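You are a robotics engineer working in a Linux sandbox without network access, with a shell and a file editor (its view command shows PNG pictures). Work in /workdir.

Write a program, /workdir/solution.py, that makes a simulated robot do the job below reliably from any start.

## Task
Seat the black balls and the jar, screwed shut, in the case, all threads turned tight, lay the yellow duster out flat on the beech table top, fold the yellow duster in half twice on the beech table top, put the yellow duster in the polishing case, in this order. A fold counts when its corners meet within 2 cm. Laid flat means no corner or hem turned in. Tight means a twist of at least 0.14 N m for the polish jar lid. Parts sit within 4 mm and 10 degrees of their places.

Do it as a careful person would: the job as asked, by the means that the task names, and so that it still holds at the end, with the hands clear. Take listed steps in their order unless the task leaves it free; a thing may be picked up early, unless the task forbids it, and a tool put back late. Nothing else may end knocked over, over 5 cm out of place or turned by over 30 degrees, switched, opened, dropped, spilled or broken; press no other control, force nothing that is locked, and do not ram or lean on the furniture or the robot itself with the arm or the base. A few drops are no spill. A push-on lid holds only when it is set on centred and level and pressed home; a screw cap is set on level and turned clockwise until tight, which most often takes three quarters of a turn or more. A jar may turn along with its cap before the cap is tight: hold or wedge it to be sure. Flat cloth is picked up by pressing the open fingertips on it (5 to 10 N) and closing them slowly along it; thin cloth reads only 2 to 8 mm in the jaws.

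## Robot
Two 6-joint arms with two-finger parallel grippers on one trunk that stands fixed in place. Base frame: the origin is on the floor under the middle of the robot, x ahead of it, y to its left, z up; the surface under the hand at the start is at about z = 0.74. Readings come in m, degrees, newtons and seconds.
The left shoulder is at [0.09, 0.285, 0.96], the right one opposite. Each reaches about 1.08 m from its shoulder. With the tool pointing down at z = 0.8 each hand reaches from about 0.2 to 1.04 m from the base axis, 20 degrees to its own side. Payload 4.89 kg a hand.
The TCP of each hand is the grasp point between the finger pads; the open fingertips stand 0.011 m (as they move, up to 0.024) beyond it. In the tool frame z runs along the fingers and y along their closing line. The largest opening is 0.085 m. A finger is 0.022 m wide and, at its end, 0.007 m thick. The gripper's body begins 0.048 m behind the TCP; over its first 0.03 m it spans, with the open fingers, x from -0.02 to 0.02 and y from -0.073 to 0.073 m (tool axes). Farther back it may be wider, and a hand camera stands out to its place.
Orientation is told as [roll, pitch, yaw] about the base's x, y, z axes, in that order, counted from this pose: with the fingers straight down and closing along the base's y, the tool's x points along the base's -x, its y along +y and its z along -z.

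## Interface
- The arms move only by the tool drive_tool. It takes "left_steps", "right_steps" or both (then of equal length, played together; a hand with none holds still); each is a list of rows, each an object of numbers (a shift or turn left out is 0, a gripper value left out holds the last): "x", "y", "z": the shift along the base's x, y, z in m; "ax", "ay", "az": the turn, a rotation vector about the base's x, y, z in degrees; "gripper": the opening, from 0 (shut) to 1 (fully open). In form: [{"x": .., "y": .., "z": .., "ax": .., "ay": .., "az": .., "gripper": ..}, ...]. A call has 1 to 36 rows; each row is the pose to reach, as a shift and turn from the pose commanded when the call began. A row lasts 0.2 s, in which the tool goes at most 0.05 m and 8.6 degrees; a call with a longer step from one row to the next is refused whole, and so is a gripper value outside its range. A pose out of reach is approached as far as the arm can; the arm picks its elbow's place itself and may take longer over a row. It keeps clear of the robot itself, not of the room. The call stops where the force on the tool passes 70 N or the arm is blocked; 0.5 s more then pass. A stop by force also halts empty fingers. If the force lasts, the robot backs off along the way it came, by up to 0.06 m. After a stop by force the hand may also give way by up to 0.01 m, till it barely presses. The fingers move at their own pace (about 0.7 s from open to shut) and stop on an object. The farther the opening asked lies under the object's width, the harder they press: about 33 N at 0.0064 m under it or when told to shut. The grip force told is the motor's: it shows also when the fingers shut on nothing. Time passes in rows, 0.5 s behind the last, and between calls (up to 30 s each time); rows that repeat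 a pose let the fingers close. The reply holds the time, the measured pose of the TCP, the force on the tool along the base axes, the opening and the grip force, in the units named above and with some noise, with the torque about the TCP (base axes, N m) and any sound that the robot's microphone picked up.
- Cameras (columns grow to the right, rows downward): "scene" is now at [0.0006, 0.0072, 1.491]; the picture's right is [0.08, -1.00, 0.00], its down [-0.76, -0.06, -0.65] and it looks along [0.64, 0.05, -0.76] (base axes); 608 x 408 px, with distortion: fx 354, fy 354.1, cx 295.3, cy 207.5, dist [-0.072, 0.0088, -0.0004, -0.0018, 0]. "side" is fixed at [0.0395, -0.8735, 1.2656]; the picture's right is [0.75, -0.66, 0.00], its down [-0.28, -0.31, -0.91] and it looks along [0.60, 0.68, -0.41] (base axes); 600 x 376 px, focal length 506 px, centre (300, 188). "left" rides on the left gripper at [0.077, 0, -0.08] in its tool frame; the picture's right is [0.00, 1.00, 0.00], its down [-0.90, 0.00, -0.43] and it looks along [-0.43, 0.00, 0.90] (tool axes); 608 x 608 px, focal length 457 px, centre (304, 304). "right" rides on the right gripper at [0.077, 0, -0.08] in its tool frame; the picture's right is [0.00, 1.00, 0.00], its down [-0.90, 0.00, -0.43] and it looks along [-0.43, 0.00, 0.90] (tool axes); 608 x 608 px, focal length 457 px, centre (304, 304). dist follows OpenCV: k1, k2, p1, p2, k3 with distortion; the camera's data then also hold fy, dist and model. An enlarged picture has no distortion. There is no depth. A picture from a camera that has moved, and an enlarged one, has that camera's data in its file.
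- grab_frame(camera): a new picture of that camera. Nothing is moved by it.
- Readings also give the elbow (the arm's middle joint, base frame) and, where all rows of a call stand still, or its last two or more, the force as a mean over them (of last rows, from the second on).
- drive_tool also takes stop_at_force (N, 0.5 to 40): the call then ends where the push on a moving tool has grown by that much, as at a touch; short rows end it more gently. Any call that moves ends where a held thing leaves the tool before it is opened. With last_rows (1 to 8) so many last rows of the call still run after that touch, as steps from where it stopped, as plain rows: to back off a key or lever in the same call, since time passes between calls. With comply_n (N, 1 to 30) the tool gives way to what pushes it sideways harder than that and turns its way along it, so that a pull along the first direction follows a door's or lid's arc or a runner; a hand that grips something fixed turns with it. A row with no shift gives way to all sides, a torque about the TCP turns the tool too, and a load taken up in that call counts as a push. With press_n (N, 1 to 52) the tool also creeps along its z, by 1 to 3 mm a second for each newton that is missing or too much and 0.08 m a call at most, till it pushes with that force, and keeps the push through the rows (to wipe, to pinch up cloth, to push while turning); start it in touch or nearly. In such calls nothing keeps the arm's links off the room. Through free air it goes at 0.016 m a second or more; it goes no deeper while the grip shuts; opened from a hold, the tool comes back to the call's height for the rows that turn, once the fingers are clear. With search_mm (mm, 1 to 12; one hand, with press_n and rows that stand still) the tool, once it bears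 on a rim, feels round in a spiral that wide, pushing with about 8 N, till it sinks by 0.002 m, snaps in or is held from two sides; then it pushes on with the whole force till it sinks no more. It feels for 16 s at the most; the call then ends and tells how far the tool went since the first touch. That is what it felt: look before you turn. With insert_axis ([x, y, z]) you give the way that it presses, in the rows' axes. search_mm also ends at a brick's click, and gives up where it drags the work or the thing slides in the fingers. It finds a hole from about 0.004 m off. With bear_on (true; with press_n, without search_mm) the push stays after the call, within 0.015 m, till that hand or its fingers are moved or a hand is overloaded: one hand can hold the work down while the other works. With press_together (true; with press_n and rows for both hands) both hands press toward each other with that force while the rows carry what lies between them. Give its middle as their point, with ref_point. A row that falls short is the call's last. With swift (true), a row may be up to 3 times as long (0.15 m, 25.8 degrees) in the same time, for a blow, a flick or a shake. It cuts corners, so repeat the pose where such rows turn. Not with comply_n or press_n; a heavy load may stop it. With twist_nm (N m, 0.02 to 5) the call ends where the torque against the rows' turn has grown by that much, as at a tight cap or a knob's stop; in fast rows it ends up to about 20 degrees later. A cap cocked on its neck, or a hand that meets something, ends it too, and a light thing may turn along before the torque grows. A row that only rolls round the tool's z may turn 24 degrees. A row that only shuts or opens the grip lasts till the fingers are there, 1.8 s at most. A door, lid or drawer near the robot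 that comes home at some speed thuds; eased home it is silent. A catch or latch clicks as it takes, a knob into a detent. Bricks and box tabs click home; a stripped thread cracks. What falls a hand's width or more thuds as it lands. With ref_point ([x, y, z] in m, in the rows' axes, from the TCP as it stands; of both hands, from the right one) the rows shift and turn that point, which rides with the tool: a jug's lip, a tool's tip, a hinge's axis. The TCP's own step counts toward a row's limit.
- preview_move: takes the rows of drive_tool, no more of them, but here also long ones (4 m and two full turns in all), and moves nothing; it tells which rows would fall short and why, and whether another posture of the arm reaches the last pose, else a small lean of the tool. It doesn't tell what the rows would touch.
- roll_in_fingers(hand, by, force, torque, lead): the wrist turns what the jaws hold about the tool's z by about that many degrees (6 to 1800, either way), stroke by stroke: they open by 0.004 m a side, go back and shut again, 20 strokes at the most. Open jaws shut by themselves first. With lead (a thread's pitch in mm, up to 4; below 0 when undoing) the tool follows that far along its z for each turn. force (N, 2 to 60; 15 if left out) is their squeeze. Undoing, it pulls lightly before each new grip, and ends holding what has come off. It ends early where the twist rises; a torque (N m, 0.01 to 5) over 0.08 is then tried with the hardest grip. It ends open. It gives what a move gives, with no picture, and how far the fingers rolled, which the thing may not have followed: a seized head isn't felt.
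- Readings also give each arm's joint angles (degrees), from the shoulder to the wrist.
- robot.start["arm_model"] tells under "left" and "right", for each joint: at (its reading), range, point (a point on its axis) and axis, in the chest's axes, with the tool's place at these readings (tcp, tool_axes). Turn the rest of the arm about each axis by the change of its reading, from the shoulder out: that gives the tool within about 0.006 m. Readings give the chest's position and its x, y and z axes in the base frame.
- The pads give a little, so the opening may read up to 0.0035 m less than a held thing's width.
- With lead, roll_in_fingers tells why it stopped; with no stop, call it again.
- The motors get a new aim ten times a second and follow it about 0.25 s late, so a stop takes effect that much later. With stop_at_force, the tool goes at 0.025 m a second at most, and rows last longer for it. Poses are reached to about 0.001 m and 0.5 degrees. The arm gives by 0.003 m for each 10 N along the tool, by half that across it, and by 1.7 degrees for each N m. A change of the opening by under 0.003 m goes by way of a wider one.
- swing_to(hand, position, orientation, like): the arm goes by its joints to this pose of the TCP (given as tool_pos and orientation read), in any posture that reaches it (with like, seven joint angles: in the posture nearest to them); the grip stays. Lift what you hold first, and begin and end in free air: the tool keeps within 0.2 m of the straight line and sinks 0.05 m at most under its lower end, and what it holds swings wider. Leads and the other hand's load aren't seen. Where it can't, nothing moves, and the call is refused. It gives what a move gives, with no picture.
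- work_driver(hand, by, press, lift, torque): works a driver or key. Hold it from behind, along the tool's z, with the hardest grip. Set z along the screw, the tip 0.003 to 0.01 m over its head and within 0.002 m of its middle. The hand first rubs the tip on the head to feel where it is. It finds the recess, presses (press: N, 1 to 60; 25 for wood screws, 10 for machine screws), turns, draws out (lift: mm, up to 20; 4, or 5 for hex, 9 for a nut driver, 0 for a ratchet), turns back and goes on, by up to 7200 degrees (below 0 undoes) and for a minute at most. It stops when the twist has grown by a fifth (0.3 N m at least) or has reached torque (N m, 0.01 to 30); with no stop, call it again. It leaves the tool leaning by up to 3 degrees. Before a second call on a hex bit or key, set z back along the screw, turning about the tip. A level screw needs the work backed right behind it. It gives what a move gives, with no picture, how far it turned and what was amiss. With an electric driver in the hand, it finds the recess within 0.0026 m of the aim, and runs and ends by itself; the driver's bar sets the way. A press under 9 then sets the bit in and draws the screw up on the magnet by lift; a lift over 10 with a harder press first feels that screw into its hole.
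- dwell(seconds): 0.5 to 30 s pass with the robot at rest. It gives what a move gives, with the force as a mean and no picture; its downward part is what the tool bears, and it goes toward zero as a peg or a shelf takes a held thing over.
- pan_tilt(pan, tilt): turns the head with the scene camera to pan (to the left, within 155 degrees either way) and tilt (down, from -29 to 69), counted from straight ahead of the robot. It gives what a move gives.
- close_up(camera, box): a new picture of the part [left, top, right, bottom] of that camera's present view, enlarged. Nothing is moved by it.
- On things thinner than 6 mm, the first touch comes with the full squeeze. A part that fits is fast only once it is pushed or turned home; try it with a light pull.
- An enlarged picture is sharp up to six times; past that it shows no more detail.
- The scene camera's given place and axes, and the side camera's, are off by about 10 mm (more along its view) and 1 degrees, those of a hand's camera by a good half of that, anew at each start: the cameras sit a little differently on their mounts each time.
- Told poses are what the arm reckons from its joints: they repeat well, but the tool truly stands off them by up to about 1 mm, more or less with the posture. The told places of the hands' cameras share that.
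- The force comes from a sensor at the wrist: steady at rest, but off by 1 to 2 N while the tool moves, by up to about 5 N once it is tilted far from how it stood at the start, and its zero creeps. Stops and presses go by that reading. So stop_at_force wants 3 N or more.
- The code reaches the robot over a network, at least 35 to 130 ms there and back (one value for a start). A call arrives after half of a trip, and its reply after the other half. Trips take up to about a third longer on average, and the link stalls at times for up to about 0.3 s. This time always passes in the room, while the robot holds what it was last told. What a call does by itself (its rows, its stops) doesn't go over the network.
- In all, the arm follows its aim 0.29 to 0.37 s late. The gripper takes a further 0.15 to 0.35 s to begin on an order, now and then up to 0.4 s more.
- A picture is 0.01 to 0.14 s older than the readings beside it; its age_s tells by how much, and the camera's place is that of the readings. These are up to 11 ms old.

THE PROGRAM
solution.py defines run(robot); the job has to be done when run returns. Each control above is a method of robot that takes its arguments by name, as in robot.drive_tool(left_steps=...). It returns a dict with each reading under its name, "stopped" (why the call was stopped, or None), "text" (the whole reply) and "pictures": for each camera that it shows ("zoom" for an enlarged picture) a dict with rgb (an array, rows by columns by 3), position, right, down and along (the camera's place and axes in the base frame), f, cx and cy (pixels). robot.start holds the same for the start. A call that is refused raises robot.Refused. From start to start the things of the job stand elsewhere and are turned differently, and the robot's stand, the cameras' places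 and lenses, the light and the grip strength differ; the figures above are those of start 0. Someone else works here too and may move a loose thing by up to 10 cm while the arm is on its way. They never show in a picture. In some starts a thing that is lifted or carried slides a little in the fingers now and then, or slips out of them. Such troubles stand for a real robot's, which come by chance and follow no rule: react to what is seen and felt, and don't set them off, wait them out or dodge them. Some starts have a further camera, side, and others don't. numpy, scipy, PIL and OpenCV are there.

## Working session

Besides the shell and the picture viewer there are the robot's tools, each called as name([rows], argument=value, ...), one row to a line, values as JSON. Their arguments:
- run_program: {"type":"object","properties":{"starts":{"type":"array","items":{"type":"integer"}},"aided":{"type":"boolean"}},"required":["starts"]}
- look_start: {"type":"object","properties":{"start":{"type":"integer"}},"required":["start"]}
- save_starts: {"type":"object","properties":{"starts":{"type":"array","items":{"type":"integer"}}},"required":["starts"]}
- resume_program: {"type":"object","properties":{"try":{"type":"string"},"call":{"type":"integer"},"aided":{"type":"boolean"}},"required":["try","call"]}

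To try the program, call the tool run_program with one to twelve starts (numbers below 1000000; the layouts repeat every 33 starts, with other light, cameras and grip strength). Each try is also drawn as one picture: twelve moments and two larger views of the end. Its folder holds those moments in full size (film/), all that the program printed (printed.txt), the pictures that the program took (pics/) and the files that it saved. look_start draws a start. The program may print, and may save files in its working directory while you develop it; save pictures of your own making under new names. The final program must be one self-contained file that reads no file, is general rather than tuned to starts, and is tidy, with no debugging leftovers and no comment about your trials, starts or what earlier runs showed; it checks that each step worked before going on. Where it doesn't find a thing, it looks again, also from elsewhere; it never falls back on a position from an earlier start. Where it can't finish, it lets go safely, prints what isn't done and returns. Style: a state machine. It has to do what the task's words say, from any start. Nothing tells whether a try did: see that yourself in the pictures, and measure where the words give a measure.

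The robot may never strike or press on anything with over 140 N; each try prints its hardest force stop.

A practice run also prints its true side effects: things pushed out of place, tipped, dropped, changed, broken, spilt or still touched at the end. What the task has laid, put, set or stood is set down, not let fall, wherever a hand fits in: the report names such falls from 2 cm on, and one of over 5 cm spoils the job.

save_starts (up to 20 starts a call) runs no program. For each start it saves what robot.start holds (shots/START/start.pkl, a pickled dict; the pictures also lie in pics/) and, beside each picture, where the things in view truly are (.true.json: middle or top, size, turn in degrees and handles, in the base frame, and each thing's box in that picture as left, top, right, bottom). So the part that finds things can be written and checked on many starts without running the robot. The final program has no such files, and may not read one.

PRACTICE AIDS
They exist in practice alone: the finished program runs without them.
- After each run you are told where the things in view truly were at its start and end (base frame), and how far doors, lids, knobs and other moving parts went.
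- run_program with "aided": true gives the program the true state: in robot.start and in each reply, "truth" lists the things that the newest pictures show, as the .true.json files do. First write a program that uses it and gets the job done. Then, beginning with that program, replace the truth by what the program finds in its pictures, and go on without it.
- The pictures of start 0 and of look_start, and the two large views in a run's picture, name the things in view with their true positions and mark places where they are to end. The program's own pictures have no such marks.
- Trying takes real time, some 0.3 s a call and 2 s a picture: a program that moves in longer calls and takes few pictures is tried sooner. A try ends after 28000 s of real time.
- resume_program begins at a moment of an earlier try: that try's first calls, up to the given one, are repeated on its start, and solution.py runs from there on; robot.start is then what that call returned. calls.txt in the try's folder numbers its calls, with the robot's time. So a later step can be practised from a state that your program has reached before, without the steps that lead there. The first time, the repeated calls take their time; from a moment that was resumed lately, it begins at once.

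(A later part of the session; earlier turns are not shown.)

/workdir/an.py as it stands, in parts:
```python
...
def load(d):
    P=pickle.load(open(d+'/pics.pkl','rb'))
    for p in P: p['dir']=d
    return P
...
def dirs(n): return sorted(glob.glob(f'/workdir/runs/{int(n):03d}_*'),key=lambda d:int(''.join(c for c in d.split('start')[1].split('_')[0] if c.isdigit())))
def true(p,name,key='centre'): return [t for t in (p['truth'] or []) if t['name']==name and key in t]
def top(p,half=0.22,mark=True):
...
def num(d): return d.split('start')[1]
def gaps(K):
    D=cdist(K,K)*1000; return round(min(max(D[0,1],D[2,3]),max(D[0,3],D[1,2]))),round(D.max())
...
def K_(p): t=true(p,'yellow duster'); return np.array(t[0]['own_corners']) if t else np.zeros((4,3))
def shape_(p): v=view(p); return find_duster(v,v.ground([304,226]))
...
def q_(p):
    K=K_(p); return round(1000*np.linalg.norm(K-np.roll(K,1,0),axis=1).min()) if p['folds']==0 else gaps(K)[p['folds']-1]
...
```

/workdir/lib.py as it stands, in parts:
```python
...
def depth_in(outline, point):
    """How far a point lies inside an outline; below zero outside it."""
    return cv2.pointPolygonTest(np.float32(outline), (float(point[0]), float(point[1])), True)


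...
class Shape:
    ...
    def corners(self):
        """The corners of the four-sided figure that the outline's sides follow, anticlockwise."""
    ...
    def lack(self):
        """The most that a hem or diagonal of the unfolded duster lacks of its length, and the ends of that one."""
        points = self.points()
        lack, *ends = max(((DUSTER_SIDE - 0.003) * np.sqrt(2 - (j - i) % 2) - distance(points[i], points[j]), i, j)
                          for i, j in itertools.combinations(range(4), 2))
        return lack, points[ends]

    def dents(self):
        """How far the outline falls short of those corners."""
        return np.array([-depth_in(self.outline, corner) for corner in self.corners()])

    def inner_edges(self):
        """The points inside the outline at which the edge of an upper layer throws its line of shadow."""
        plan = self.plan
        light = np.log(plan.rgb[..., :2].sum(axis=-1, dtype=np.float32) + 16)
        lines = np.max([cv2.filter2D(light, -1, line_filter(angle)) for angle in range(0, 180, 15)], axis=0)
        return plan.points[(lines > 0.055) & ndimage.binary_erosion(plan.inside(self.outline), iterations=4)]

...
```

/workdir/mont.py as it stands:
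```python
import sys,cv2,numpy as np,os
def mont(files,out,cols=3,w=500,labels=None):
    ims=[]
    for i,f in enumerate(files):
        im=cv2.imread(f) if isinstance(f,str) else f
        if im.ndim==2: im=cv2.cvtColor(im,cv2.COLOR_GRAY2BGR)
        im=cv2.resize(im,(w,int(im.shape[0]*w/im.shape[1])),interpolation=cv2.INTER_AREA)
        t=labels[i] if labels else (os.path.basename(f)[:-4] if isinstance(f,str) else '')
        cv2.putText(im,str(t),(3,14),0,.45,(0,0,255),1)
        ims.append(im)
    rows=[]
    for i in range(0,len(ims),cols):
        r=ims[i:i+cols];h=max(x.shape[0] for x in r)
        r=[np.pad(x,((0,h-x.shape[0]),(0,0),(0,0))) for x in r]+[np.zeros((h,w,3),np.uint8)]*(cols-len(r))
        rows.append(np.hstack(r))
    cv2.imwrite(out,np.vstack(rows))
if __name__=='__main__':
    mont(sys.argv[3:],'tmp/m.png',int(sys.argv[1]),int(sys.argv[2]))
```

View /workdir/tmp/m.png

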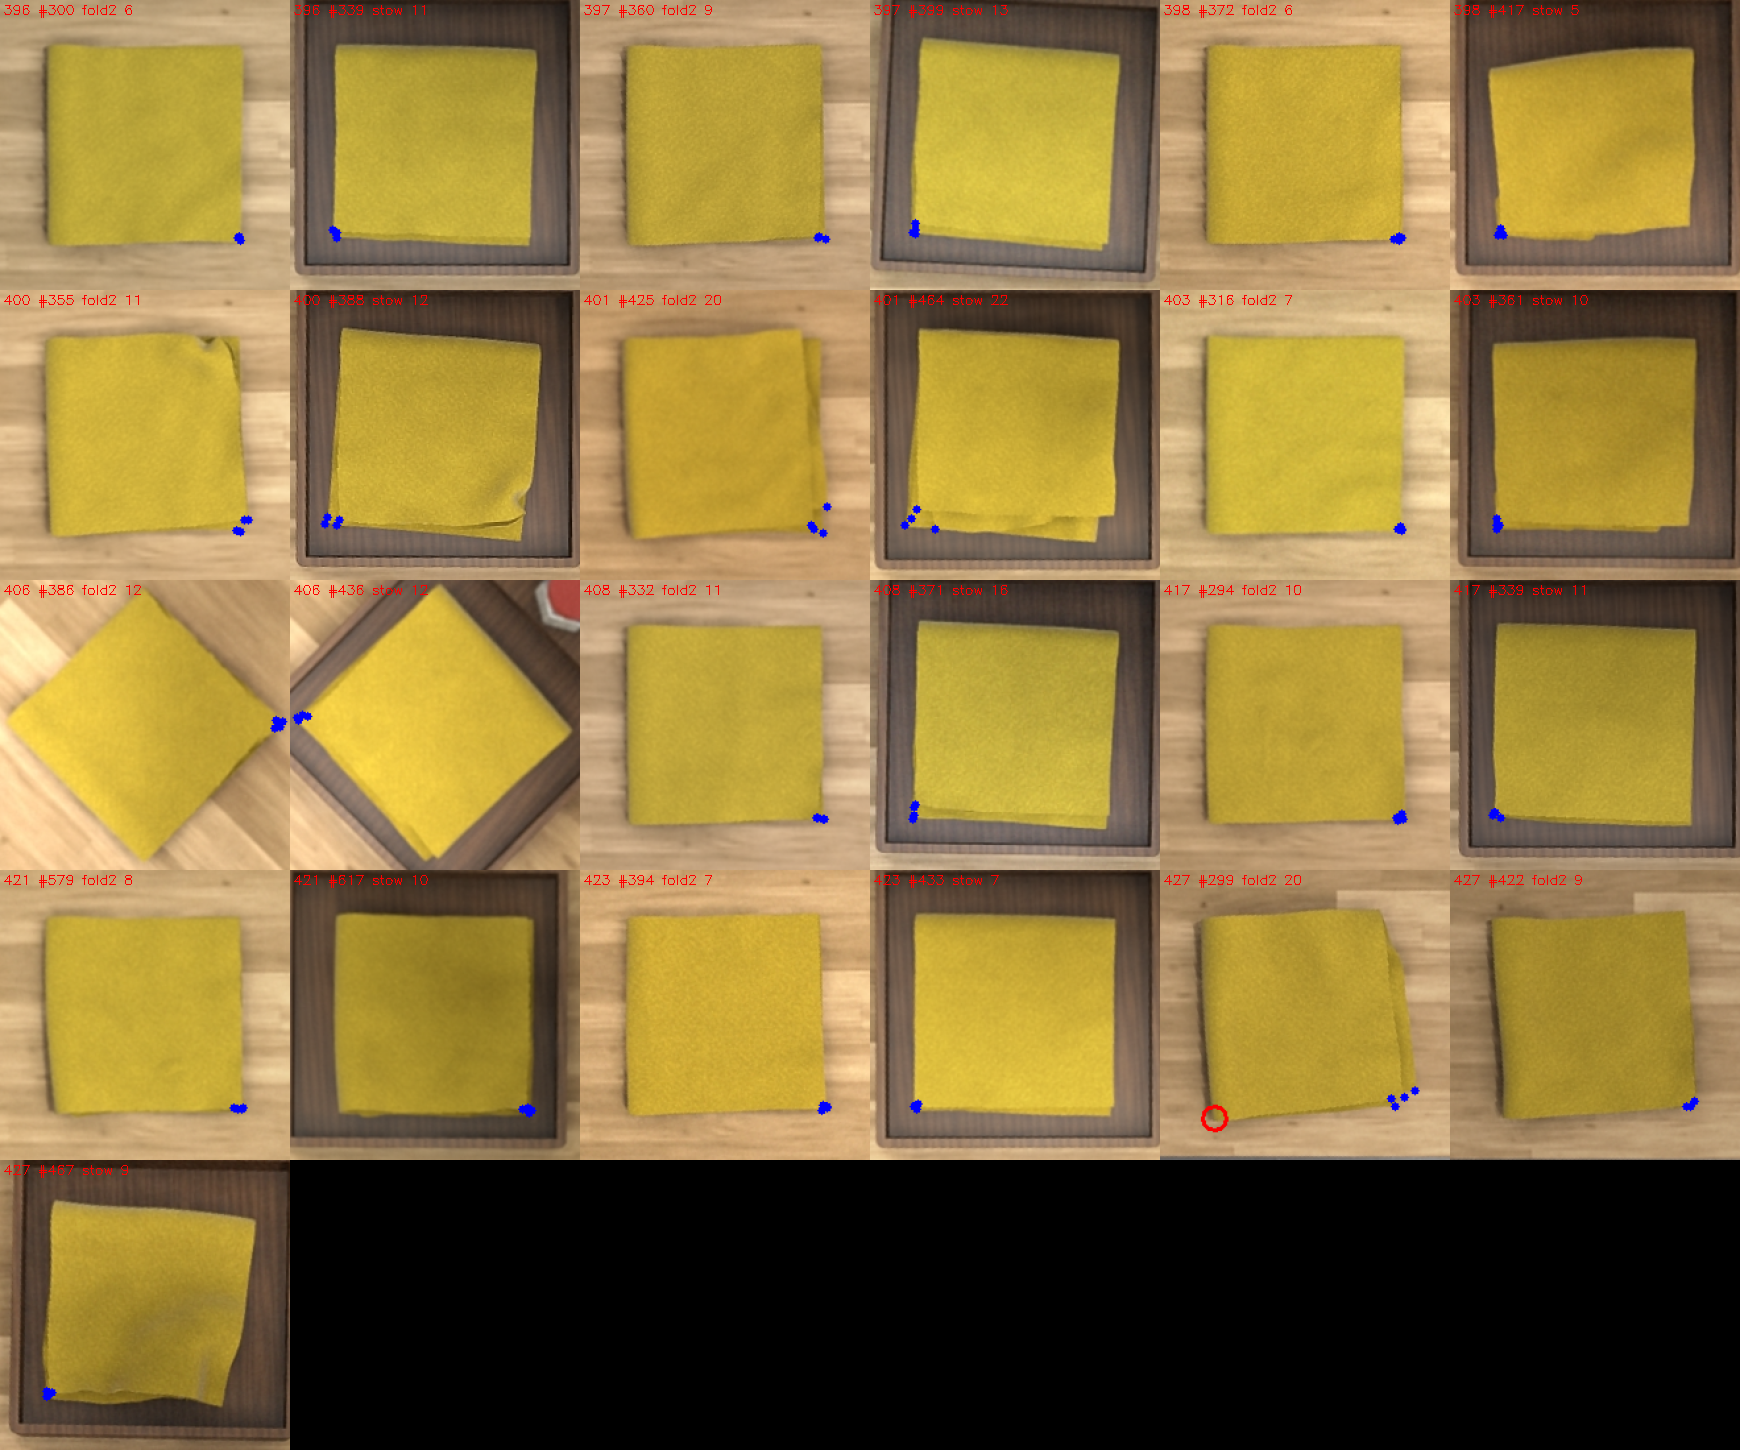

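```bash
cd /workdir && grep -h -B1 "setback the jar is not held\|setback stopped in row\|setback the jar slid\|setback the lid" runs/079_*/log.txt runs/078_*/log.txt runs/070_*/log.txt runs/069_*/log.txt | grep drive_tool | cut -c1-190; python3 - <<'E'
from an import *
ims=[];lab=[]
for d in dirs(79):
    A=[p for p in load(d) if p['tag']=='duster']
    for i,p in enumerate(A):
        if i and A[i-1].get('op')=='fold1' and 'sides' in p:
            K=K_(p); D=cdist(K,K); pr=((0,1),(2,3)) if D[0,1]<D[0,3] else ((0,3),(1,2))
            print(num(d),p['n'],p.get('op'),q_(p),[np.round((K[a]-K[b])*1000*np.sign(K[a,2]-K[b,2])) for a,b in pr],np.round(p['sides']*1000),'dent',round(p['dent']*1000),'step',round(p['step']*1000),'flat',np.round(A[i-1]['sides']*1000))
            if q_(p)>=13:
                for q in A[i-1:i+3]: ims.append(top(q,.17)); lab.append('%s #%d %s %d'%(num(d),q['n'],q.get('op'),q_(q)))
mont(ims,'tmp/m.png',8,240,lab)
E
```

```text
#90 t145.2   . drive_tool {'right_steps': 24} r [0.8046, -0.2349, 0.8078] [-0.3, 0.3, -0.0] w 0.0339 g 35.2000 F [-4.4, 0.4, 4.2] Tz -0.0200 
#90 t151.0   . drive_tool {'right_steps': 4} r [0.6512, 0.0353, 0.7811] [13.0, 0.1, -0.1] w 0.0000 g 14.9000 F [0.3, 0.2, 0.7] Tz 0.0200 
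#112 t174.2   . drive_tool {'right_steps': 25} r [0.742, -0.2291, 0.7917] [13.7, 0.2, 0.1] w 0.0000 g 16.0000 F [0.4, -0.6, 0.8] Tz -0.0300 stopped in row 16 (right hand): the held thing lef
#127 t194.8   . drive_tool {'right_steps': 17} r [0.7729, -0.2322, 0.798] [6.6, -0.3, 0.2] w 0.0000 g 16.9000 F [0.3, -0.1, 0.6] Tz 0.0000 stopped in row 11 (right hand): the held thing left
#112 t184.2   . drive_tool {'right_steps': 32} r [0.6515, -0.0078, 0.7919] [25.9, -0.2, 0.1] w 0.0000 g 29.4000 F [0.4, 0.6, 0.4] Tz 0.0000 stopped in row 13 (right hand): the held thing lef
#93 t160.1   . drive_tool {'right_steps': 26} r [0.7188, -0.07, 0.8082] [18.6, 0.1, -0.2] w 0.0000 g 21.4000 F [-1.1, 0.3, 0.6] Tz 0.0300 stopped in row 8 (right hand): the held thing left t
#128 t214.1   . drive_tool {'right_steps': 25} r [0.7961, -0.2266, 0.7916] [8.0, 0.2, -0.1] w 0.0000 g 19.8000 F [-0.3, -0.5, -0.5] Tz 0.0100 stopped in row 17 (right hand): the held thing l
#89 t149.2   . drive_tool {'right_steps': 25} r [0.6907, -0.0186, 0.8082] [31.2, -0.1, 0.1] w 0.0000 g 17.8000 F [0.6, 0.0, 0.2] Tz -0.0100 stopped in row 13 (right hand): the held thing lef
#52 t97.0   . drive_tool {'right_steps': 29} r [0.8754, -0.1432, 0.7974] [-11.3, 21.3, -4.3] w 0.0000 g 28.7000 F [0.4, 0.5, 0.8] Tz -0.0400 stopped in row 20 (right hand): the held thing le
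#97 t161.5   . drive_tool {'right_steps': 3} r [0.7589, -0.2349, 0.8315] [0.0, -0.3, -0.2] w 0.0556 g 0.0000 F [0.3, 0.6, -0.8] Tz -0.0200 
#98 t166.3   . drive_tool {'right_steps': 36} r [0.7844, 0.0309, 0.8156] [25.6, 10.8, 5.5] w 0.0000 g 34.6000 F [-0.4, 0.0, 0.4] Tz 0.0000 heard: thud|stopped in row 9 (right hand): the held
#136 t231.9   . drive_tool {'right_steps': 24} r [0.7707, -0.1517, 0.8116] [30.0, 13.6, 8.2] w 0.0000 g 32.1000 F [-0.9, 0.2, 1.0] Tz -0.0300 stopped in row 9 (right hand): the held thing le
396 270 slide 16 [array([-0.,  1.,  1.]), array([ 4., -8., 13.])] [146. 148. 293. 296.] dent 4 step 0 flat [290. 291. 292. 293.]
397 330 slide 5 [array([-1.,  2.,  2.]), array([-2.,  2.,  4.])] [147. 148. 292. 298.] dent 7 step 0 flat [285. 292. 295. 295.]
398 341 slide 7 [array([1., 1., 7.]), array([-2.,  5.,  1.])] [147. 148. 294. 297.] dent 7 step 4 flat [287. 289. 292. 292.]
400 331 slide 7 [array([1., 7., 2.]), array([0., 0., 0.])] [147. 147. 289. 294.] dent 6 step 0 flat [286. 288. 289. 296.]
401 238 single 13 [array([ -1., -13.,   1.]), array([ 0., -0.,  0.])] [136. 150. 299. 299.] dent 7 step 3 flat [288. 293. 296. 298.]
401 400 slide 15 [array([-0., -0.,  0.]), array([14.,  6.,  1.])] [144. 147. 295. 302.] dent 12 step 0 flat [286. 288. 290. 298.]
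403 286 slide 13 [array([ 2.,  7., 11.]), array([0., 1., 3.])] [147. 148. 293. 297.] dent 4 step 0 flat [288. 291. 293. 294.]
406 362 slide 22 [array([ 2., 15., 16.]), array([-0.,  0.,  0.])] [146. 148. 295. 299.] dent 4 step 10 flat [291. 293. 295. 296.]
408 308 slide 12 [array([ 3., -5., 10.]), array([0., 1., 1.])] [146. 148. 293. 296.] dent 5 step 0 flat [287. 288. 294. 296.]
417 264 slide 8 [array([ 4., -4.,  4.]), array([ 3., -7.,  1.])] [145. 149. 293. 299.] dent 6 step 5 flat [287. 293. 294. 296.]
421 480 single 16 [array([  4., -10.,   9.]), array([0., 0., 0.])] [148. 150. 292. 307.] dent 12 step 0 flat [289. 290. 290. 296.]
421 554 slide 9 [array([ 2., -9.,  1.]), array([ 0., -2.,  1.])] [146. 147. 293. 296.] dent 4 step 5 flat [286. 286. 292. 295.]
423 364 slide 10 [array([ 3., -1., 10.]), array([ 1., -7.,  1.])] [146. 147. 293. 295.] dent 3 step 0 flat [291. 293. 293. 293.]
427 268 slide 16 [array([  3., -14.,   1.]), array([ 0., -0.,  0.])] [148. 149. 294. 302.] dent 12 step 10 flat [290. 290. 293. 295.]
427 391 slide 4 [array([2., 3., 2.]), array([ 1., -1.,  1.])] [147. 149. 294. 298.] dent 7 step 0 flat [288. 289. 295. 299.]
```

View /workdir/tmp/m.png

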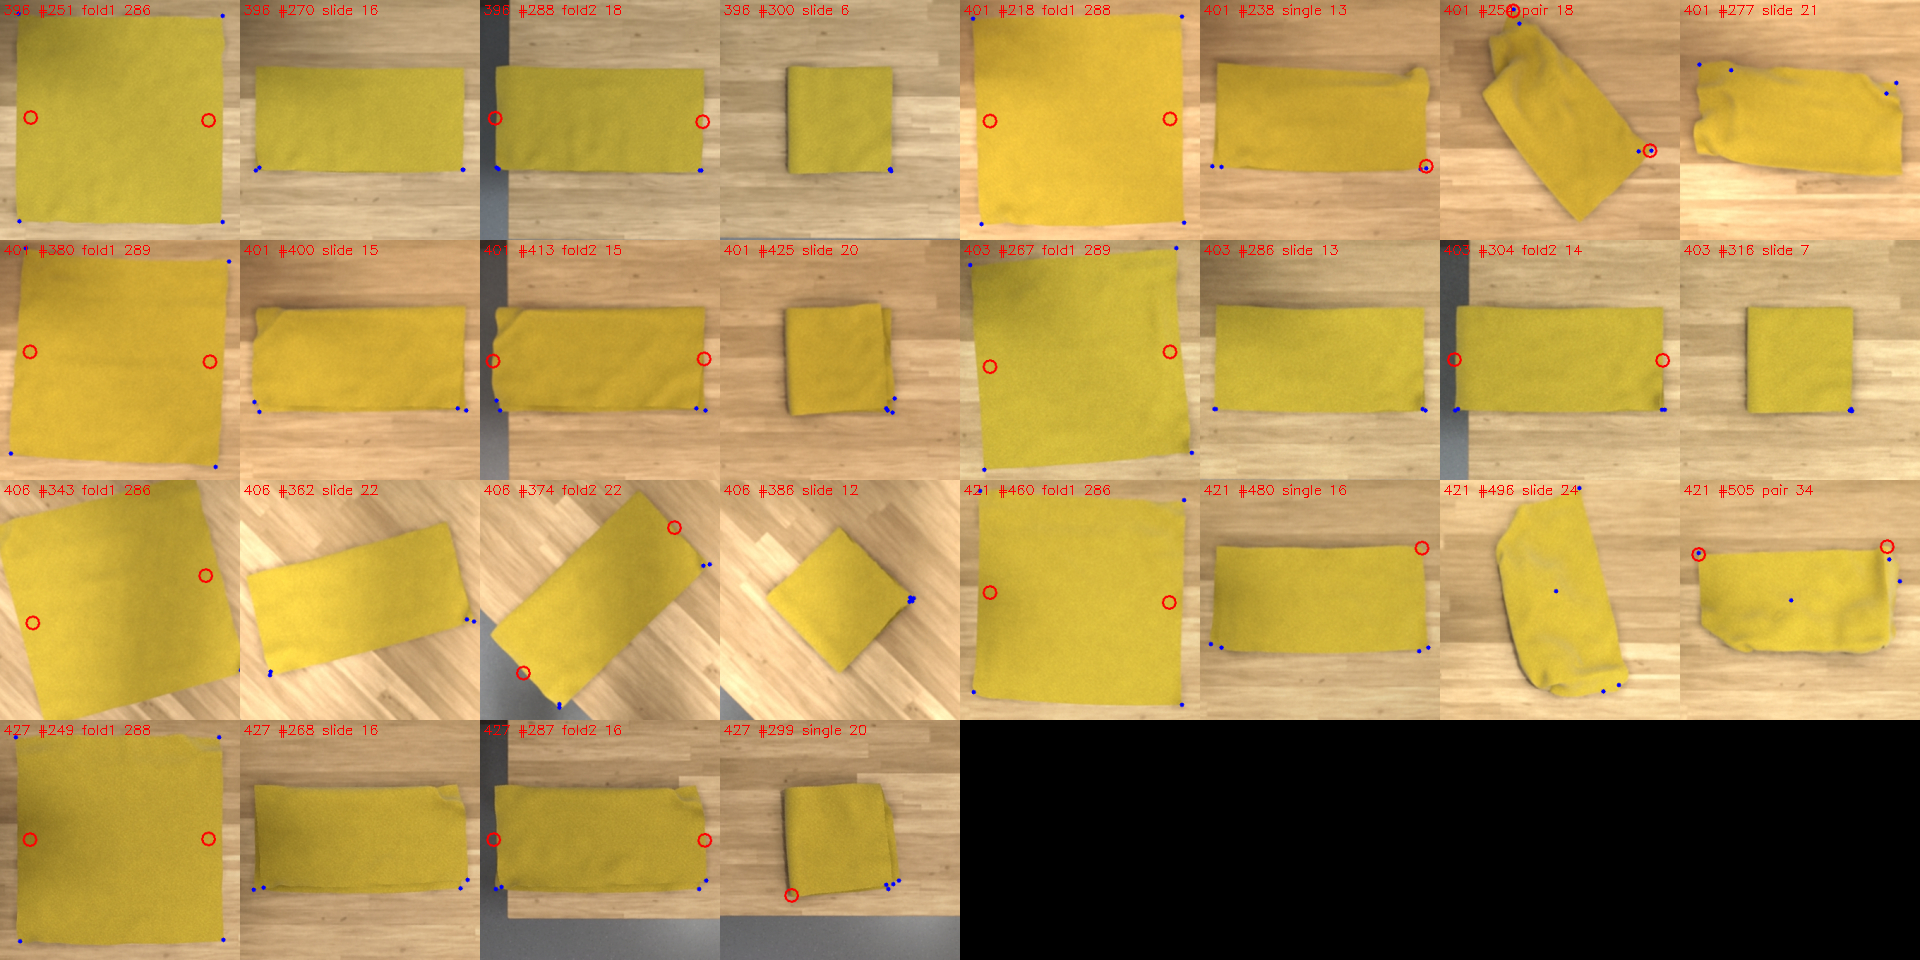

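```bash
cd /workdir && cat > k1_.py <<'E'
from an import *
from multiprocessing import Pool
def one(d):
    out=[]
    if not os.path.exists(d+'/snaps.pkl'): return out
    try: A=[p for p in load(d) if p['tag']=='duster']; SN=pickle.load(open(d+'/snaps.pkl','rb'))
    except Exception: return out
    h=None
    xy=lambda K:round(cdist(K[:,:2],K[:,:2]).max()*1000)
    for i,p in enumerate(A):
        if not i or 'sides' not in p or not p['truth']: continue
        if A[i-1].get('op')=='fold1' and p['folds']==1:
            K=K_(p); h=[d[-12:],p['n'],'H',q_(p),gaps(K*[1,1,0])[0],np.round(p['sides']*1000).astype(int),'dent',round(p['dent']*1000),'step',round(p['step']*1000),'|']; out.append(h)
        if h and p.get('folds')==2 and A[i-1].get('op')=='fold2' and p['n'] in SN:
            S=SN[p['n']].get('spines')
            s=shape_(p); C=s.corners(); own=np.argmin(C@sum(map(heading,S))); E=s.inner_edges()
            g=np.linalg.norm(E-C[own],axis=1); D=np.array([depth_in(C,e) for e in E])
            h+=['Q',q_(p),xy(K_(p)),[round(1000*max(D[(g>a)&(g<=b)],default=0)) for a,b in itertools.pairwise((0,.05,.08,.11,.135,.16))],'dent',round(p['dent']*1000),np.round(p['sides']*1000).astype(int)]
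    return out
ds=[d for n in (58,67,68,69,70,78,79) for d in dirs(n)]
with Pool(8) as pool: R=[r for o in pool.map(one,ds) for r in o]
print(len(R))
for r in sorted(R,key=lambda r:r[7]): print(*r)
E
timeout 500 python3 k1_.py; mv k1_.py tmp/k2.py
```

```text
101
067_start236 257 H 4 4 [145 148 293 297] dent 2 step 0 | Q 12 9 [6, 0, 4, 6, 8] dent 2 [147 147 150 155]
058_start220 482 H 5 5 [147 147 294 295] dent 3 step 0 | Q 18 16 [10, 8, 3, 6, 6] dent 2 [146 147 150 157]
058_start229 293 H 18 13 [147 149 295 297] dent 3 step 13 | Q 28 27 [29, 53, 64, 60, 54] dent 6 [145 147 149 153]
067_start239 472 H 9 9 [147 147 293 298] dent 3 step 4 | Q 11 11 [0, 0, 0, 0, 0] dent 3 [145 148 149 151]
067_start242 252 H 5 5 [145 150 295 297] dent 3 step 0 |
067_start248 280 H 7 7 [147 147 295 300] dent 3 step 0 |
068_start282 242 H 6 3 [148 148 292 294] dent 3 step 0 | Q 7 5 [0, 0, 0, 0, 0] dent 1 [147 147 148 151]
069_start299 311 H 7 7 [147 148 295 295] dent 3 step 3 | Q 14 9 [22, 43, 63, 62, 53] dent 4 [145 146 149 150]
069_start299 510 H 6 6 [146 147 294 298] dent 3 step 0 | Q 11 7 [0, 0, 0, 0, 0] dent 2 [145 146 149 150]
069_start310 261 H 7 6 [147 148 294 297] dent 3 step 0 | Q 7 7 [0, 0, 0, 0, 0] dent 1 [145 149 151 151]
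070_start346 328 H 4 4 [147 147 295 297] dent 3 step 0 | Q 12 10 [7, 10, 46, 46, 29] dent 1 [144 145 145 150]
070_start347 220 H 11 9 [147 147 292 294] dent 3 step 4 | Q 15 14 [5, 12, 46, 46, 30] dent 0 [145 145 147 150]
070_start350 252 H 12 9 [146 147 293 295] dent 3 step 4 | Q 12 12 [19, 56, 61, 60, 50] dent 1 [143 145 149 150]
070_start353 259 H 13 4 [147 147 294 298] dent 3 step 0 | Q 11 11 [5, 10, 44, 45, 29] dent 1 [145 146 149 149]
078_start378 262 H 8 6 [147 148 296 297] dent 3 step 0 | Q 16 9 [6, 0, 0, 0, 0] dent 2 [144 147 149 150]
078_start383 276 H 5 5 [147 148 294 296] dent 3 step 5 | Q 7 3 [0, 0, 0, 0, 0] dent 1 [147 147 150 151]
079_start423 364 H 10 7 [146 147 293 295] dent 3 step 0 | Q 7 4 [0, 0, 0, 0, 0] dent 1 [146 147 151 151]
058_start198 418 H 6 4 [147 147 296 298] dent 4 step 0 | Q 8 6 [16, 54, 73, 65, 42] dent 2 [146 147 148 148]
058_start200 483 H 5 4 [147 148 296 297] dent 4 step 0 | Q 6 3 [8, 49, 71, 62, 37] dent 2 [146 147 148 148]
058_start202 296 H 15 10 [140 148 294 296] dent 4 step 0 | Q 10 6 [0, 0, 0, 0, 0] dent 3 [145 147 147 150]
058_start205 338 H 13 7 [146 148 293 299] dent 4 step 0 | Q 8 7 [0, 0, 0, 0, 0] dent 2 [145 146 147 150]
058_start208 241 H 11 8 [146 148 295 300] dent 4 step 0 | Q 10 10 [6, 5, 3, 2, 0] dent 5 [146 150 150 152]
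067_start234 278 H 5 4 [147 147 291 293] dent 4 step 0 | Q 9 8 [0, 0, 0, 0, 0] dent -1 [146 148 150 150]
067_start241 279 H 8 1 [147 148 294 296] dent 4 step 0 | Q 7 5 [6, 51, 69, 68, 40] dent 3 [146 146 147 149]
067_start251 233 H 6 5 [147 148 294 294] dent 4 step 0 | Q 11 9 [0, 0, 5, 7, 0] dent 1 [147 147 151 152]
068_start273 437 H 6 6 [145 147 297 297] dent 4 step 0 | Q 7 7 [0, 0, 0, 0, 0] dent 2 [137 147 150 151]
068_start275 262 H 7 7 [145 147 295 299] dent 4 step 0 | Q 17 14 [14, 0, 0, 0, 0] dent 6 [144 148 152 152]
068_start285 251 H 6 5 [147 148 292 296] dent 4 step 0 | Q 12 11 [5, 5, 0, 0, 0] dent 1 [146 147 147 151]
068_start296 362 H 2 2 [147 147 295 296] dent 4 step 0 | Q 17 17 [7, 7, 0, 0, 0] dent 5 [143 149 152 153]
069_start297 304 H 4 4 [147 148 292 296] dent 4 step 0 | Q 10 10 [0, 0, 0, 0, 0] dent 3 [146 149 149 152]
069_start307 288 H 13 10 [147 148 294 302] dent 4 step 0 | Q 16 16 [3, 4, 3, 0, 0] dent 4 [148 149 149 150]
069_start319 409 H 16 8 [147 148 297 298] dent 4 step 0 | Q 12 12 [4, 4, 0, 0, 0] dent 9 [149 149 150 152]
070_start330 276 H 8 3 [137 153 293 297] dent 4 step 0 |
070_start336 340 H 9 9 [147 148 295 296] dent 4 step 0 | Q 6 6 [3, 6, 43, 44, 28] dent 3 [145 145 147 151]
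070_start338 261 H 18 9 [147 148 294 294] dent 4 step 9 | Q 12 11 [8, 17, 48, 46, 30] dent 0 [144 144 148 150]
078_start369 249 H 5 4 [147 147 294 295] dent 4 step 0 | Q 5 3 [0, 0, 0, 0, 0] dent 1 [146 149 149 151]
078_start386 261 H 3 3 [146 149 295 298] dent 4 step 0 | Q 5 4 [0, 0, 0, 0, 0] dent 2 [140 147 149 151]
078_start394 380 H 8 7 [147 148 293 297] dent 4 step 6 | Q 8 8 [0, 0, 4, 6, 7] dent 1 [147 148 149 150]
079_start396 270 H 16 9 [146 148 293 296] dent 4 step 0 | Q 6 3 [0, 0, 0, 0, 0] dent 1 [145 147 149 151]
079_start403 286 H 13 7 [147 148 293 297] dent 4 step 0 | Q 7 4 [0, 0, 0, 0, 0] dent 0 [147 148 149 150]
079_start406 362 H 22 15 [146 148 295 299] dent 4 step 10 | Q 12 7 [3, 3, 0, 3, 0] dent 2 [147 147 150 151]
079_start421 554 H 9 9 [146 147 293 296] dent 4 step 5 | Q 8 6 [0, 0, 0, 0, 0] dent 2 [144 146 150 150]
058_start217 276 H 6 4 [147 148 296 296] dent 5 step 0 | Q 12 10 [0, 0, 0, 0, 0] dent 1 [146 146 147 151]
058_start220 292 H 9 9 [146 148 289 298] dent 5 step 4 | Q 11 11 [22, 31, 73, 65, 40] dent 1 [143 146 150 150]
058_start223 417 H 14 9 [147 147 296 298] dent 5 step 0 | Q 29 16 [21, 15, 0, 0, 0] dent 5 [147 150 150 154]
058_start226 329 H 7 4 [146 150 295 296] dent 5 step 0 | Q 16 13 [19, 54, 73, 67, 43] dent 1 [144 147 148 150]
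067_start239 281 H 11 7 [146 147 292 299] dent 5 step 4 | Q 15 11 [20, 49, 53, 51, 41] dent 1 [145 147 148 149]
067_start254 238 H 4 3 [146 148 292 293] dent 5 step 0 | Q 18 15 [10, 9, 10, 10, 10] dent 2 [147 148 150 150]
067_start257 233 H 3 3 [147 147 292 295] dent 5 step 0 | Q 9 6 [0, 0, 4, 0, 0] dent 2 [147 147 148 150]
067_start260 450 H 5 5 [147 148 294 297] dent 5 step 0 | Q 13 9 [0, 0, 0, 0, 0] dent 1 [147 147 149 151]
068_start273 273 H 7 6 [146 149 297 297] dent 5 step 0 | Q 16 10 [29, 48, 55, 55, 47] dent 1 [146 147 148 149]
068_start275 704 H 13 7 [146 147 292 299] dent 5 step 0 | Q 16 9 [8, 0, 0, 0, 0] dent 5 [146 149 149 150]
068_start276 285 H 7 7 [148 149 296 297] dent 5 step 0 |
068_start279 293 H 8 7 [147 148 294 295] dent 5 step 0 | Q 7 6 [0, 0, 0, 0, 0] dent 2 [146 147 147 151]
068_start281 264 H 10 7 [148 148 293 297] dent 5 step 4 | Q 10 8 [0, 0, 0, 0, 0] dent 2 [146 148 148 150]
068_start291 382 H 8 8 [147 147 292 295] dent 5 step 0 | Q 9 7 [0, 0, 0, 0, 0] dent 1 [146 146 147 150]
068_start294 269 H 10 4 [146 148 295 295] dent 5 step 0 | Q 8 6 [0, 0, 0, 0, 0] dent 4 [145 147 148 151]
069_start304 299 H 10 9 [145 148 294 300] dent 5 step 0 | Q 7 7 [0, 0, 0, 0, 0] dent 3 [146 150 151 152]
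069_start313 435 H 12 4 [146 147 293 295] dent 5 step 0 | Q 16 6 [8, 50, 60, 57, 51] dent 1 [144 146 148 148]
069_start325 471 H 10 8 [147 147 294 297] dent 5 step 0 | Q 12 10 [0, 0, 0, 0, 0] dent 3 [146 149 149 152]
069_start328 366 H 8 6 [147 148 292 296] dent 5 step 6 | Q 5 5 [0, 0, 0, 0, 0] dent 3 [146 150 151 151]
070_start333 284 H 8 6 [147 147 292 296] dent 5 step 0 | Q 9 9 [0, 38, 60, 55, 51] dent 2 [146 147 148 149]
078_start366 339 H 12 2 [145 149 295 296] dent 5 step 0 | Q 8 5 [0, 0, 0, 0, 0] dent 2 [145 147 150 151]
078_start377 384 H 7 5 [148 148 295 296] dent 5 step 0 | Q 9 6 [0, 0, 0, 0, 0] dent 1 [147 148 150 151]
078_start379 232 H 6 5 [146 148 295 295] dent 5 step 0 | Q 5 4 [0, 0, 0, 0, 0] dent 1 [146 147 148 152]
078_start380 297 H 10 10 [147 148 296 299] dent 5 step 0 | Q 12 7 [0, 0, 0, 0, 0] dent 2 [148 149 150 151]
079_start408 308 H 12 6 [146 148 293 296] dent 5 step 0 | Q 11 6 [0, 0, 0, 0, 0] dent 1 [145 147 148 152]
058_start200 314 H 12 7 [146 147 294 297] dent 6 step 0 | Q 9 7 [20, 50, 74, 69, 41] dent 3 [145 146 149 150]
058_start211 315 H 9 8 [146 147 294 295] dent 6 step 5 | Q 6 4 [4, 0, 0, 0, 0] dent 6 [145 147 147 149]
058_start214 222 H 8 7 [143 147 292 299] dent 6 step 4 | Q 8 8 [4, 0, 0, 0, 0] dent 2 [145 151 152 152]
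058_start226 501 H 8 7 [141 149 292 297] dent 6 step 0 | Q 13 13 [7, 7, 4, 14, 14] dent 2 [147 147 148 151]
067_start245 243 H 16 10 [146 148 294 296] dent 6 step 1 | Q 8 5 [0, 0, 0, 0, 0] dent 1 [147 148 149 150]
068_start270 315 H 3 3 [147 148 294 299] dent 6 step 0 | Q 17 14 [0, 0, 0, 0, 0] dent 3 [146 150 150 154]
068_start275 395 H 9 9 [147 147 296 297] dent 6 step 4 | Q 21 12 [21, 16, 0, 0, 0] dent 8 [146 149 152 152]
068_start276 663 H 10 6 [145 147 293 301] dent 6 step 0 | Q 28 23 [20, 0, 0, 0, 0] dent 5 [145 149 150 151]
069_start301 293 H 9 6 [147 148 293 293] dent 6 step 0 | Q 10 9 [30, 52, 64, 63, 51] dent 1 [142 145 150 150]
069_start301 476 H 16 6 [148 149 296 298] dent 6 step 0 | Q 12 12 [28, 52, 60, 60, 53] dent 6 [146 146 149 149]
069_start307 480 H 10 9 [146 148 292 299] dent 6 step 0 | Q 16 11 [4, 3, 0, 0, 0] dent 5 [146 148 149 151]
069_start313 241 H 4 3 [144 148 294 297] dent 6 step 0 | Q 7 5 [0, 0, 0, 0, 0] dent 5 [147 149 151 151]
069_start316 254 H 2 2 [147 148 294 297] dent 6 step 0 | Q 11 9 [0, 0, 0, 0, 0] dent 1 [147 149 150 151]
069_start316 444 H 11 10 [145 149 293 301] dent 6 step 0 | Q 11 11 [0, 0, 0, 0, 0] dent 2 [147 150 151 152]
069_start322 375 H 15 10 [145 146 294 301] dent 6 step 8 | Q 15 8 [24, 51, 73, 67, 41] dent 1 [143 148 148 149]
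078_start376 315 H 8 5 [147 148 295 296] dent 6 step 0 | Q 12 6 [0, 0, 0, 0, 0] dent 3 [148 148 151 152]
079_start400 331 H 7 7 [147 147 289 294] dent 6 step 0 | Q 11 11 [5, 0, 0, 6, 11] dent 5 [146 146 150 152]
079_start417 264 H 8 8 [145 149 293 299] dent 6 step 5 | Q 10 6 [0, 0, 0, 0, 0] dent 1 [146 148 150 150]
068_start276 423 H 10 9 [147 147 292 296] dent 7 step 17 |
068_start288 231 H 19 19 [146 149 298 300] dent 7 step 6 | Q 23 17 [27, 41, 69, 65, 40] dent 6 [141 143 145 155]
069_start301 660 H 12 6 [146 148 295 297] dent 7 step 0 | Q 13 8 [0, 0, 0, 5, 8] dent 6 [146 147 151 151]
078_start388 288 H 6 6 [146 149 293 297] dent 7 step 0 | Q 8 8 [0, 0, 0, 6, 9] dent 2 [146 148 149 152]
079_start397 330 H 5 3 [147 148 292 298] dent 7 step 0 | Q 9 6 [0, 0, 0, 0, 0] dent 1 [146 149 149 151]
079_start398 341 H 7 5 [147 148 294 297] dent 7 step 4 | Q 6 6 [0, 0, 0, 0, 0] dent 3 [146 147 149 150]
079_start401 238 H 13 13 [136 150 299 299] dent 7 step 3 |
079_start427 391 H 4 4 [147 149 294 298] dent 7 step 0 | Q 9 7 [0, 0, 0, 0, 0] dent 4 [144 146 148 152]
078_start373 336 H 6 6 [146 147 292 299] dent 8 step 0 | Q 9 5 [3, 0, 0, 0, 0] dent 5 [147 147 150 151]
067_start232 303 H 22 21 [144 149 298 300] dent 9 step 0 | Q 19 19 [10, 44, 69, 67, 52] dent 8 [143 146 153 153]
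067_start260 281 H 44 44 [148 157 301 309] dent 10 step 10 |
069_start313 607 H 21 10 [147 149 296 300] dent 10 step 12 | Q 13 9 [28, 52, 58, 58, 53] dent 4 [144 145 148 150]
069_start325 289 H 19 17 [142 154 296 299] dent 12 step 12 |
079_start401 400 H 15 15 [144 147 295 302] dent 12 step 0 | Q 20 20 [0, 9, 9, 11, 11] dent 3 [148 148 149 153]
079_start421 480 H 16 16 [148 150 292 307] dent 12 step 0 |
079_start427 268 H 16 16 [148 149 294 302] dent 12 step 10 | Q 20 20 [12, 9, 8, 6, 0] dent 12 [142 149 156 161]
```

```bash
cd /workdir && python3 - <<'E'
from an import *
ims=[];lab=[]
for n in (78,79):
  for d in dirs(n):
    A=[p for p in load(d) if p['tag']=='duster']
    for i,p in enumerate(A):
        if i and p['folds']==0 and 'sides' in p and (p.get('op')=='fold1' and q_(p)<287 or A[i-1].get('op') in('tug','smooth') and p.get('op') in('slide','pair','single') and q_(p)>265):
            s=shape_(p); K=K_(p)
            print(num(d),p['n'],p.get('op'),q_(p),np.round(p['sides']*1000),'dents',np.round(s.dents()*1000),'lack',round(s.lack()[0]*1000),'open',true(p,'yellow duster')[0]['lies_open'],np.round(K[:,2]*1000-740),np.round(1000*np.linalg.norm(K-np.roll(K,1,0),axis=1)))
            ims.append(top(p,.18)); lab.append('%s #%d %s %d'%(num(d),p['n'],p.get('op'),q_(p)))
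mont(ims,'tmp/m.png',6,320,lab)
E
```

```text
366 281 pair 287 [281. 284. 295. 298.] dents [ 2.  4.  6. -0.] lack 7 open 0.97 [5. 1. 1. 1.] [292. 291. 291. 287.]
377 365 fold1 284 [286. 289. 293. 296.] dents [1. 2. 6. 3.] lack 8 open 0.98 [3. 1. 2. 1.] [284. 294. 294. 291.]
378 214 pair 285 [282. 290. 293. 294.] dents [1. 5. 4. 3.] lack 5 open 0.97 [4. 1. 1. 1.] [297. 285. 294. 289.]
388 537 slide 280 [279. 286. 291. 293.] dents [ 4.  1.  6. 11.] lack 13 open 0.96 [1. 1. 1. 1.] [280. 289. 284. 284.]
396 251 fold1 286 [290. 291. 292. 293.] dents [3. 4. 4. 4.] lack 6 open 1.0 [ 4.  2. 10.  1.] [291. 288. 292. 286.]
397 311 fold1 284 [285. 292. 295. 295.] dents [1. 3. 5. 2.] lack 5 open 0.97 [6. 9. 1. 1.] [290. 284. 289. 292.]
406 288 slide 288 [288. 291. 291. 295.] dents [ 2. 10.  2.  1.] lack 6 open 0.98 [ 1. 14.  1.  1.] [289. 290. 288. 293.]
406 343 fold1 286 [291. 293. 295. 296.] dents [4. 2. 9. 2.] lack 8 open 1.0 [ 1. 16.  1.  1.] [294. 286. 286. 297.]
408 289 fold1 285 [287. 288. 294. 296.] dents [6. 5. 3. 3.] lack 7 open 0.97 [4. 6. 1. 3.] [287. 285. 285. 292.]
421 271 slide 282 [289. 294. 295. 296.] dents [ 4.  3. 13. -0.] lack 10 open 0.99 [10. 21.  3.  1.] [291. 286. 282. 297.]
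421 319 slide 279 [290. 291. 294. 294.] dents [ 3.  3. 15.  4.] lack 16 open 0.98 [10. 23.  1.  1.] [292. 288. 279. 292.]
421 367 slide 280 [288. 291. 292. 294.] dents [ 3.  3. 15.  3.] lack 16 open 0.98 [10. 22.  1.  1.] [290. 289. 280. 291.]
421 422 slide 283 [290. 294. 294. 296.] dents [ 9.  2.  6. -0.] lack 7 open 1.0 [11. 16.  3.  1.] [283. 292. 291. 285.]
421 460 fold1 286 [289. 290. 290. 296.] dents [2. 7. 4. 3.] lack 10 open 0.97 [10.  1.  1.  1.] [293. 290. 289. 286.]
421 535 fold1 283 [286. 286. 292. 295.] dents [1. 4. 2. 3.] lack 9 open 0.99 [1. 1. 1. 1.] [294. 285. 283. 295.]
423 266 pair 284 [281. 293. 294. 297.] dents [4. 8. 4. 4.] lack 7 open 0.99 [7. 1. 1. 1.] [292. 284. 297. 290.]
427 372 fold1 284 [288. 289. 295. 299.] dents [2. 6. 4. 2.] lack 9 open 0.99 [2. 3. 1. 1.] [284. 291. 292. 292.]
```

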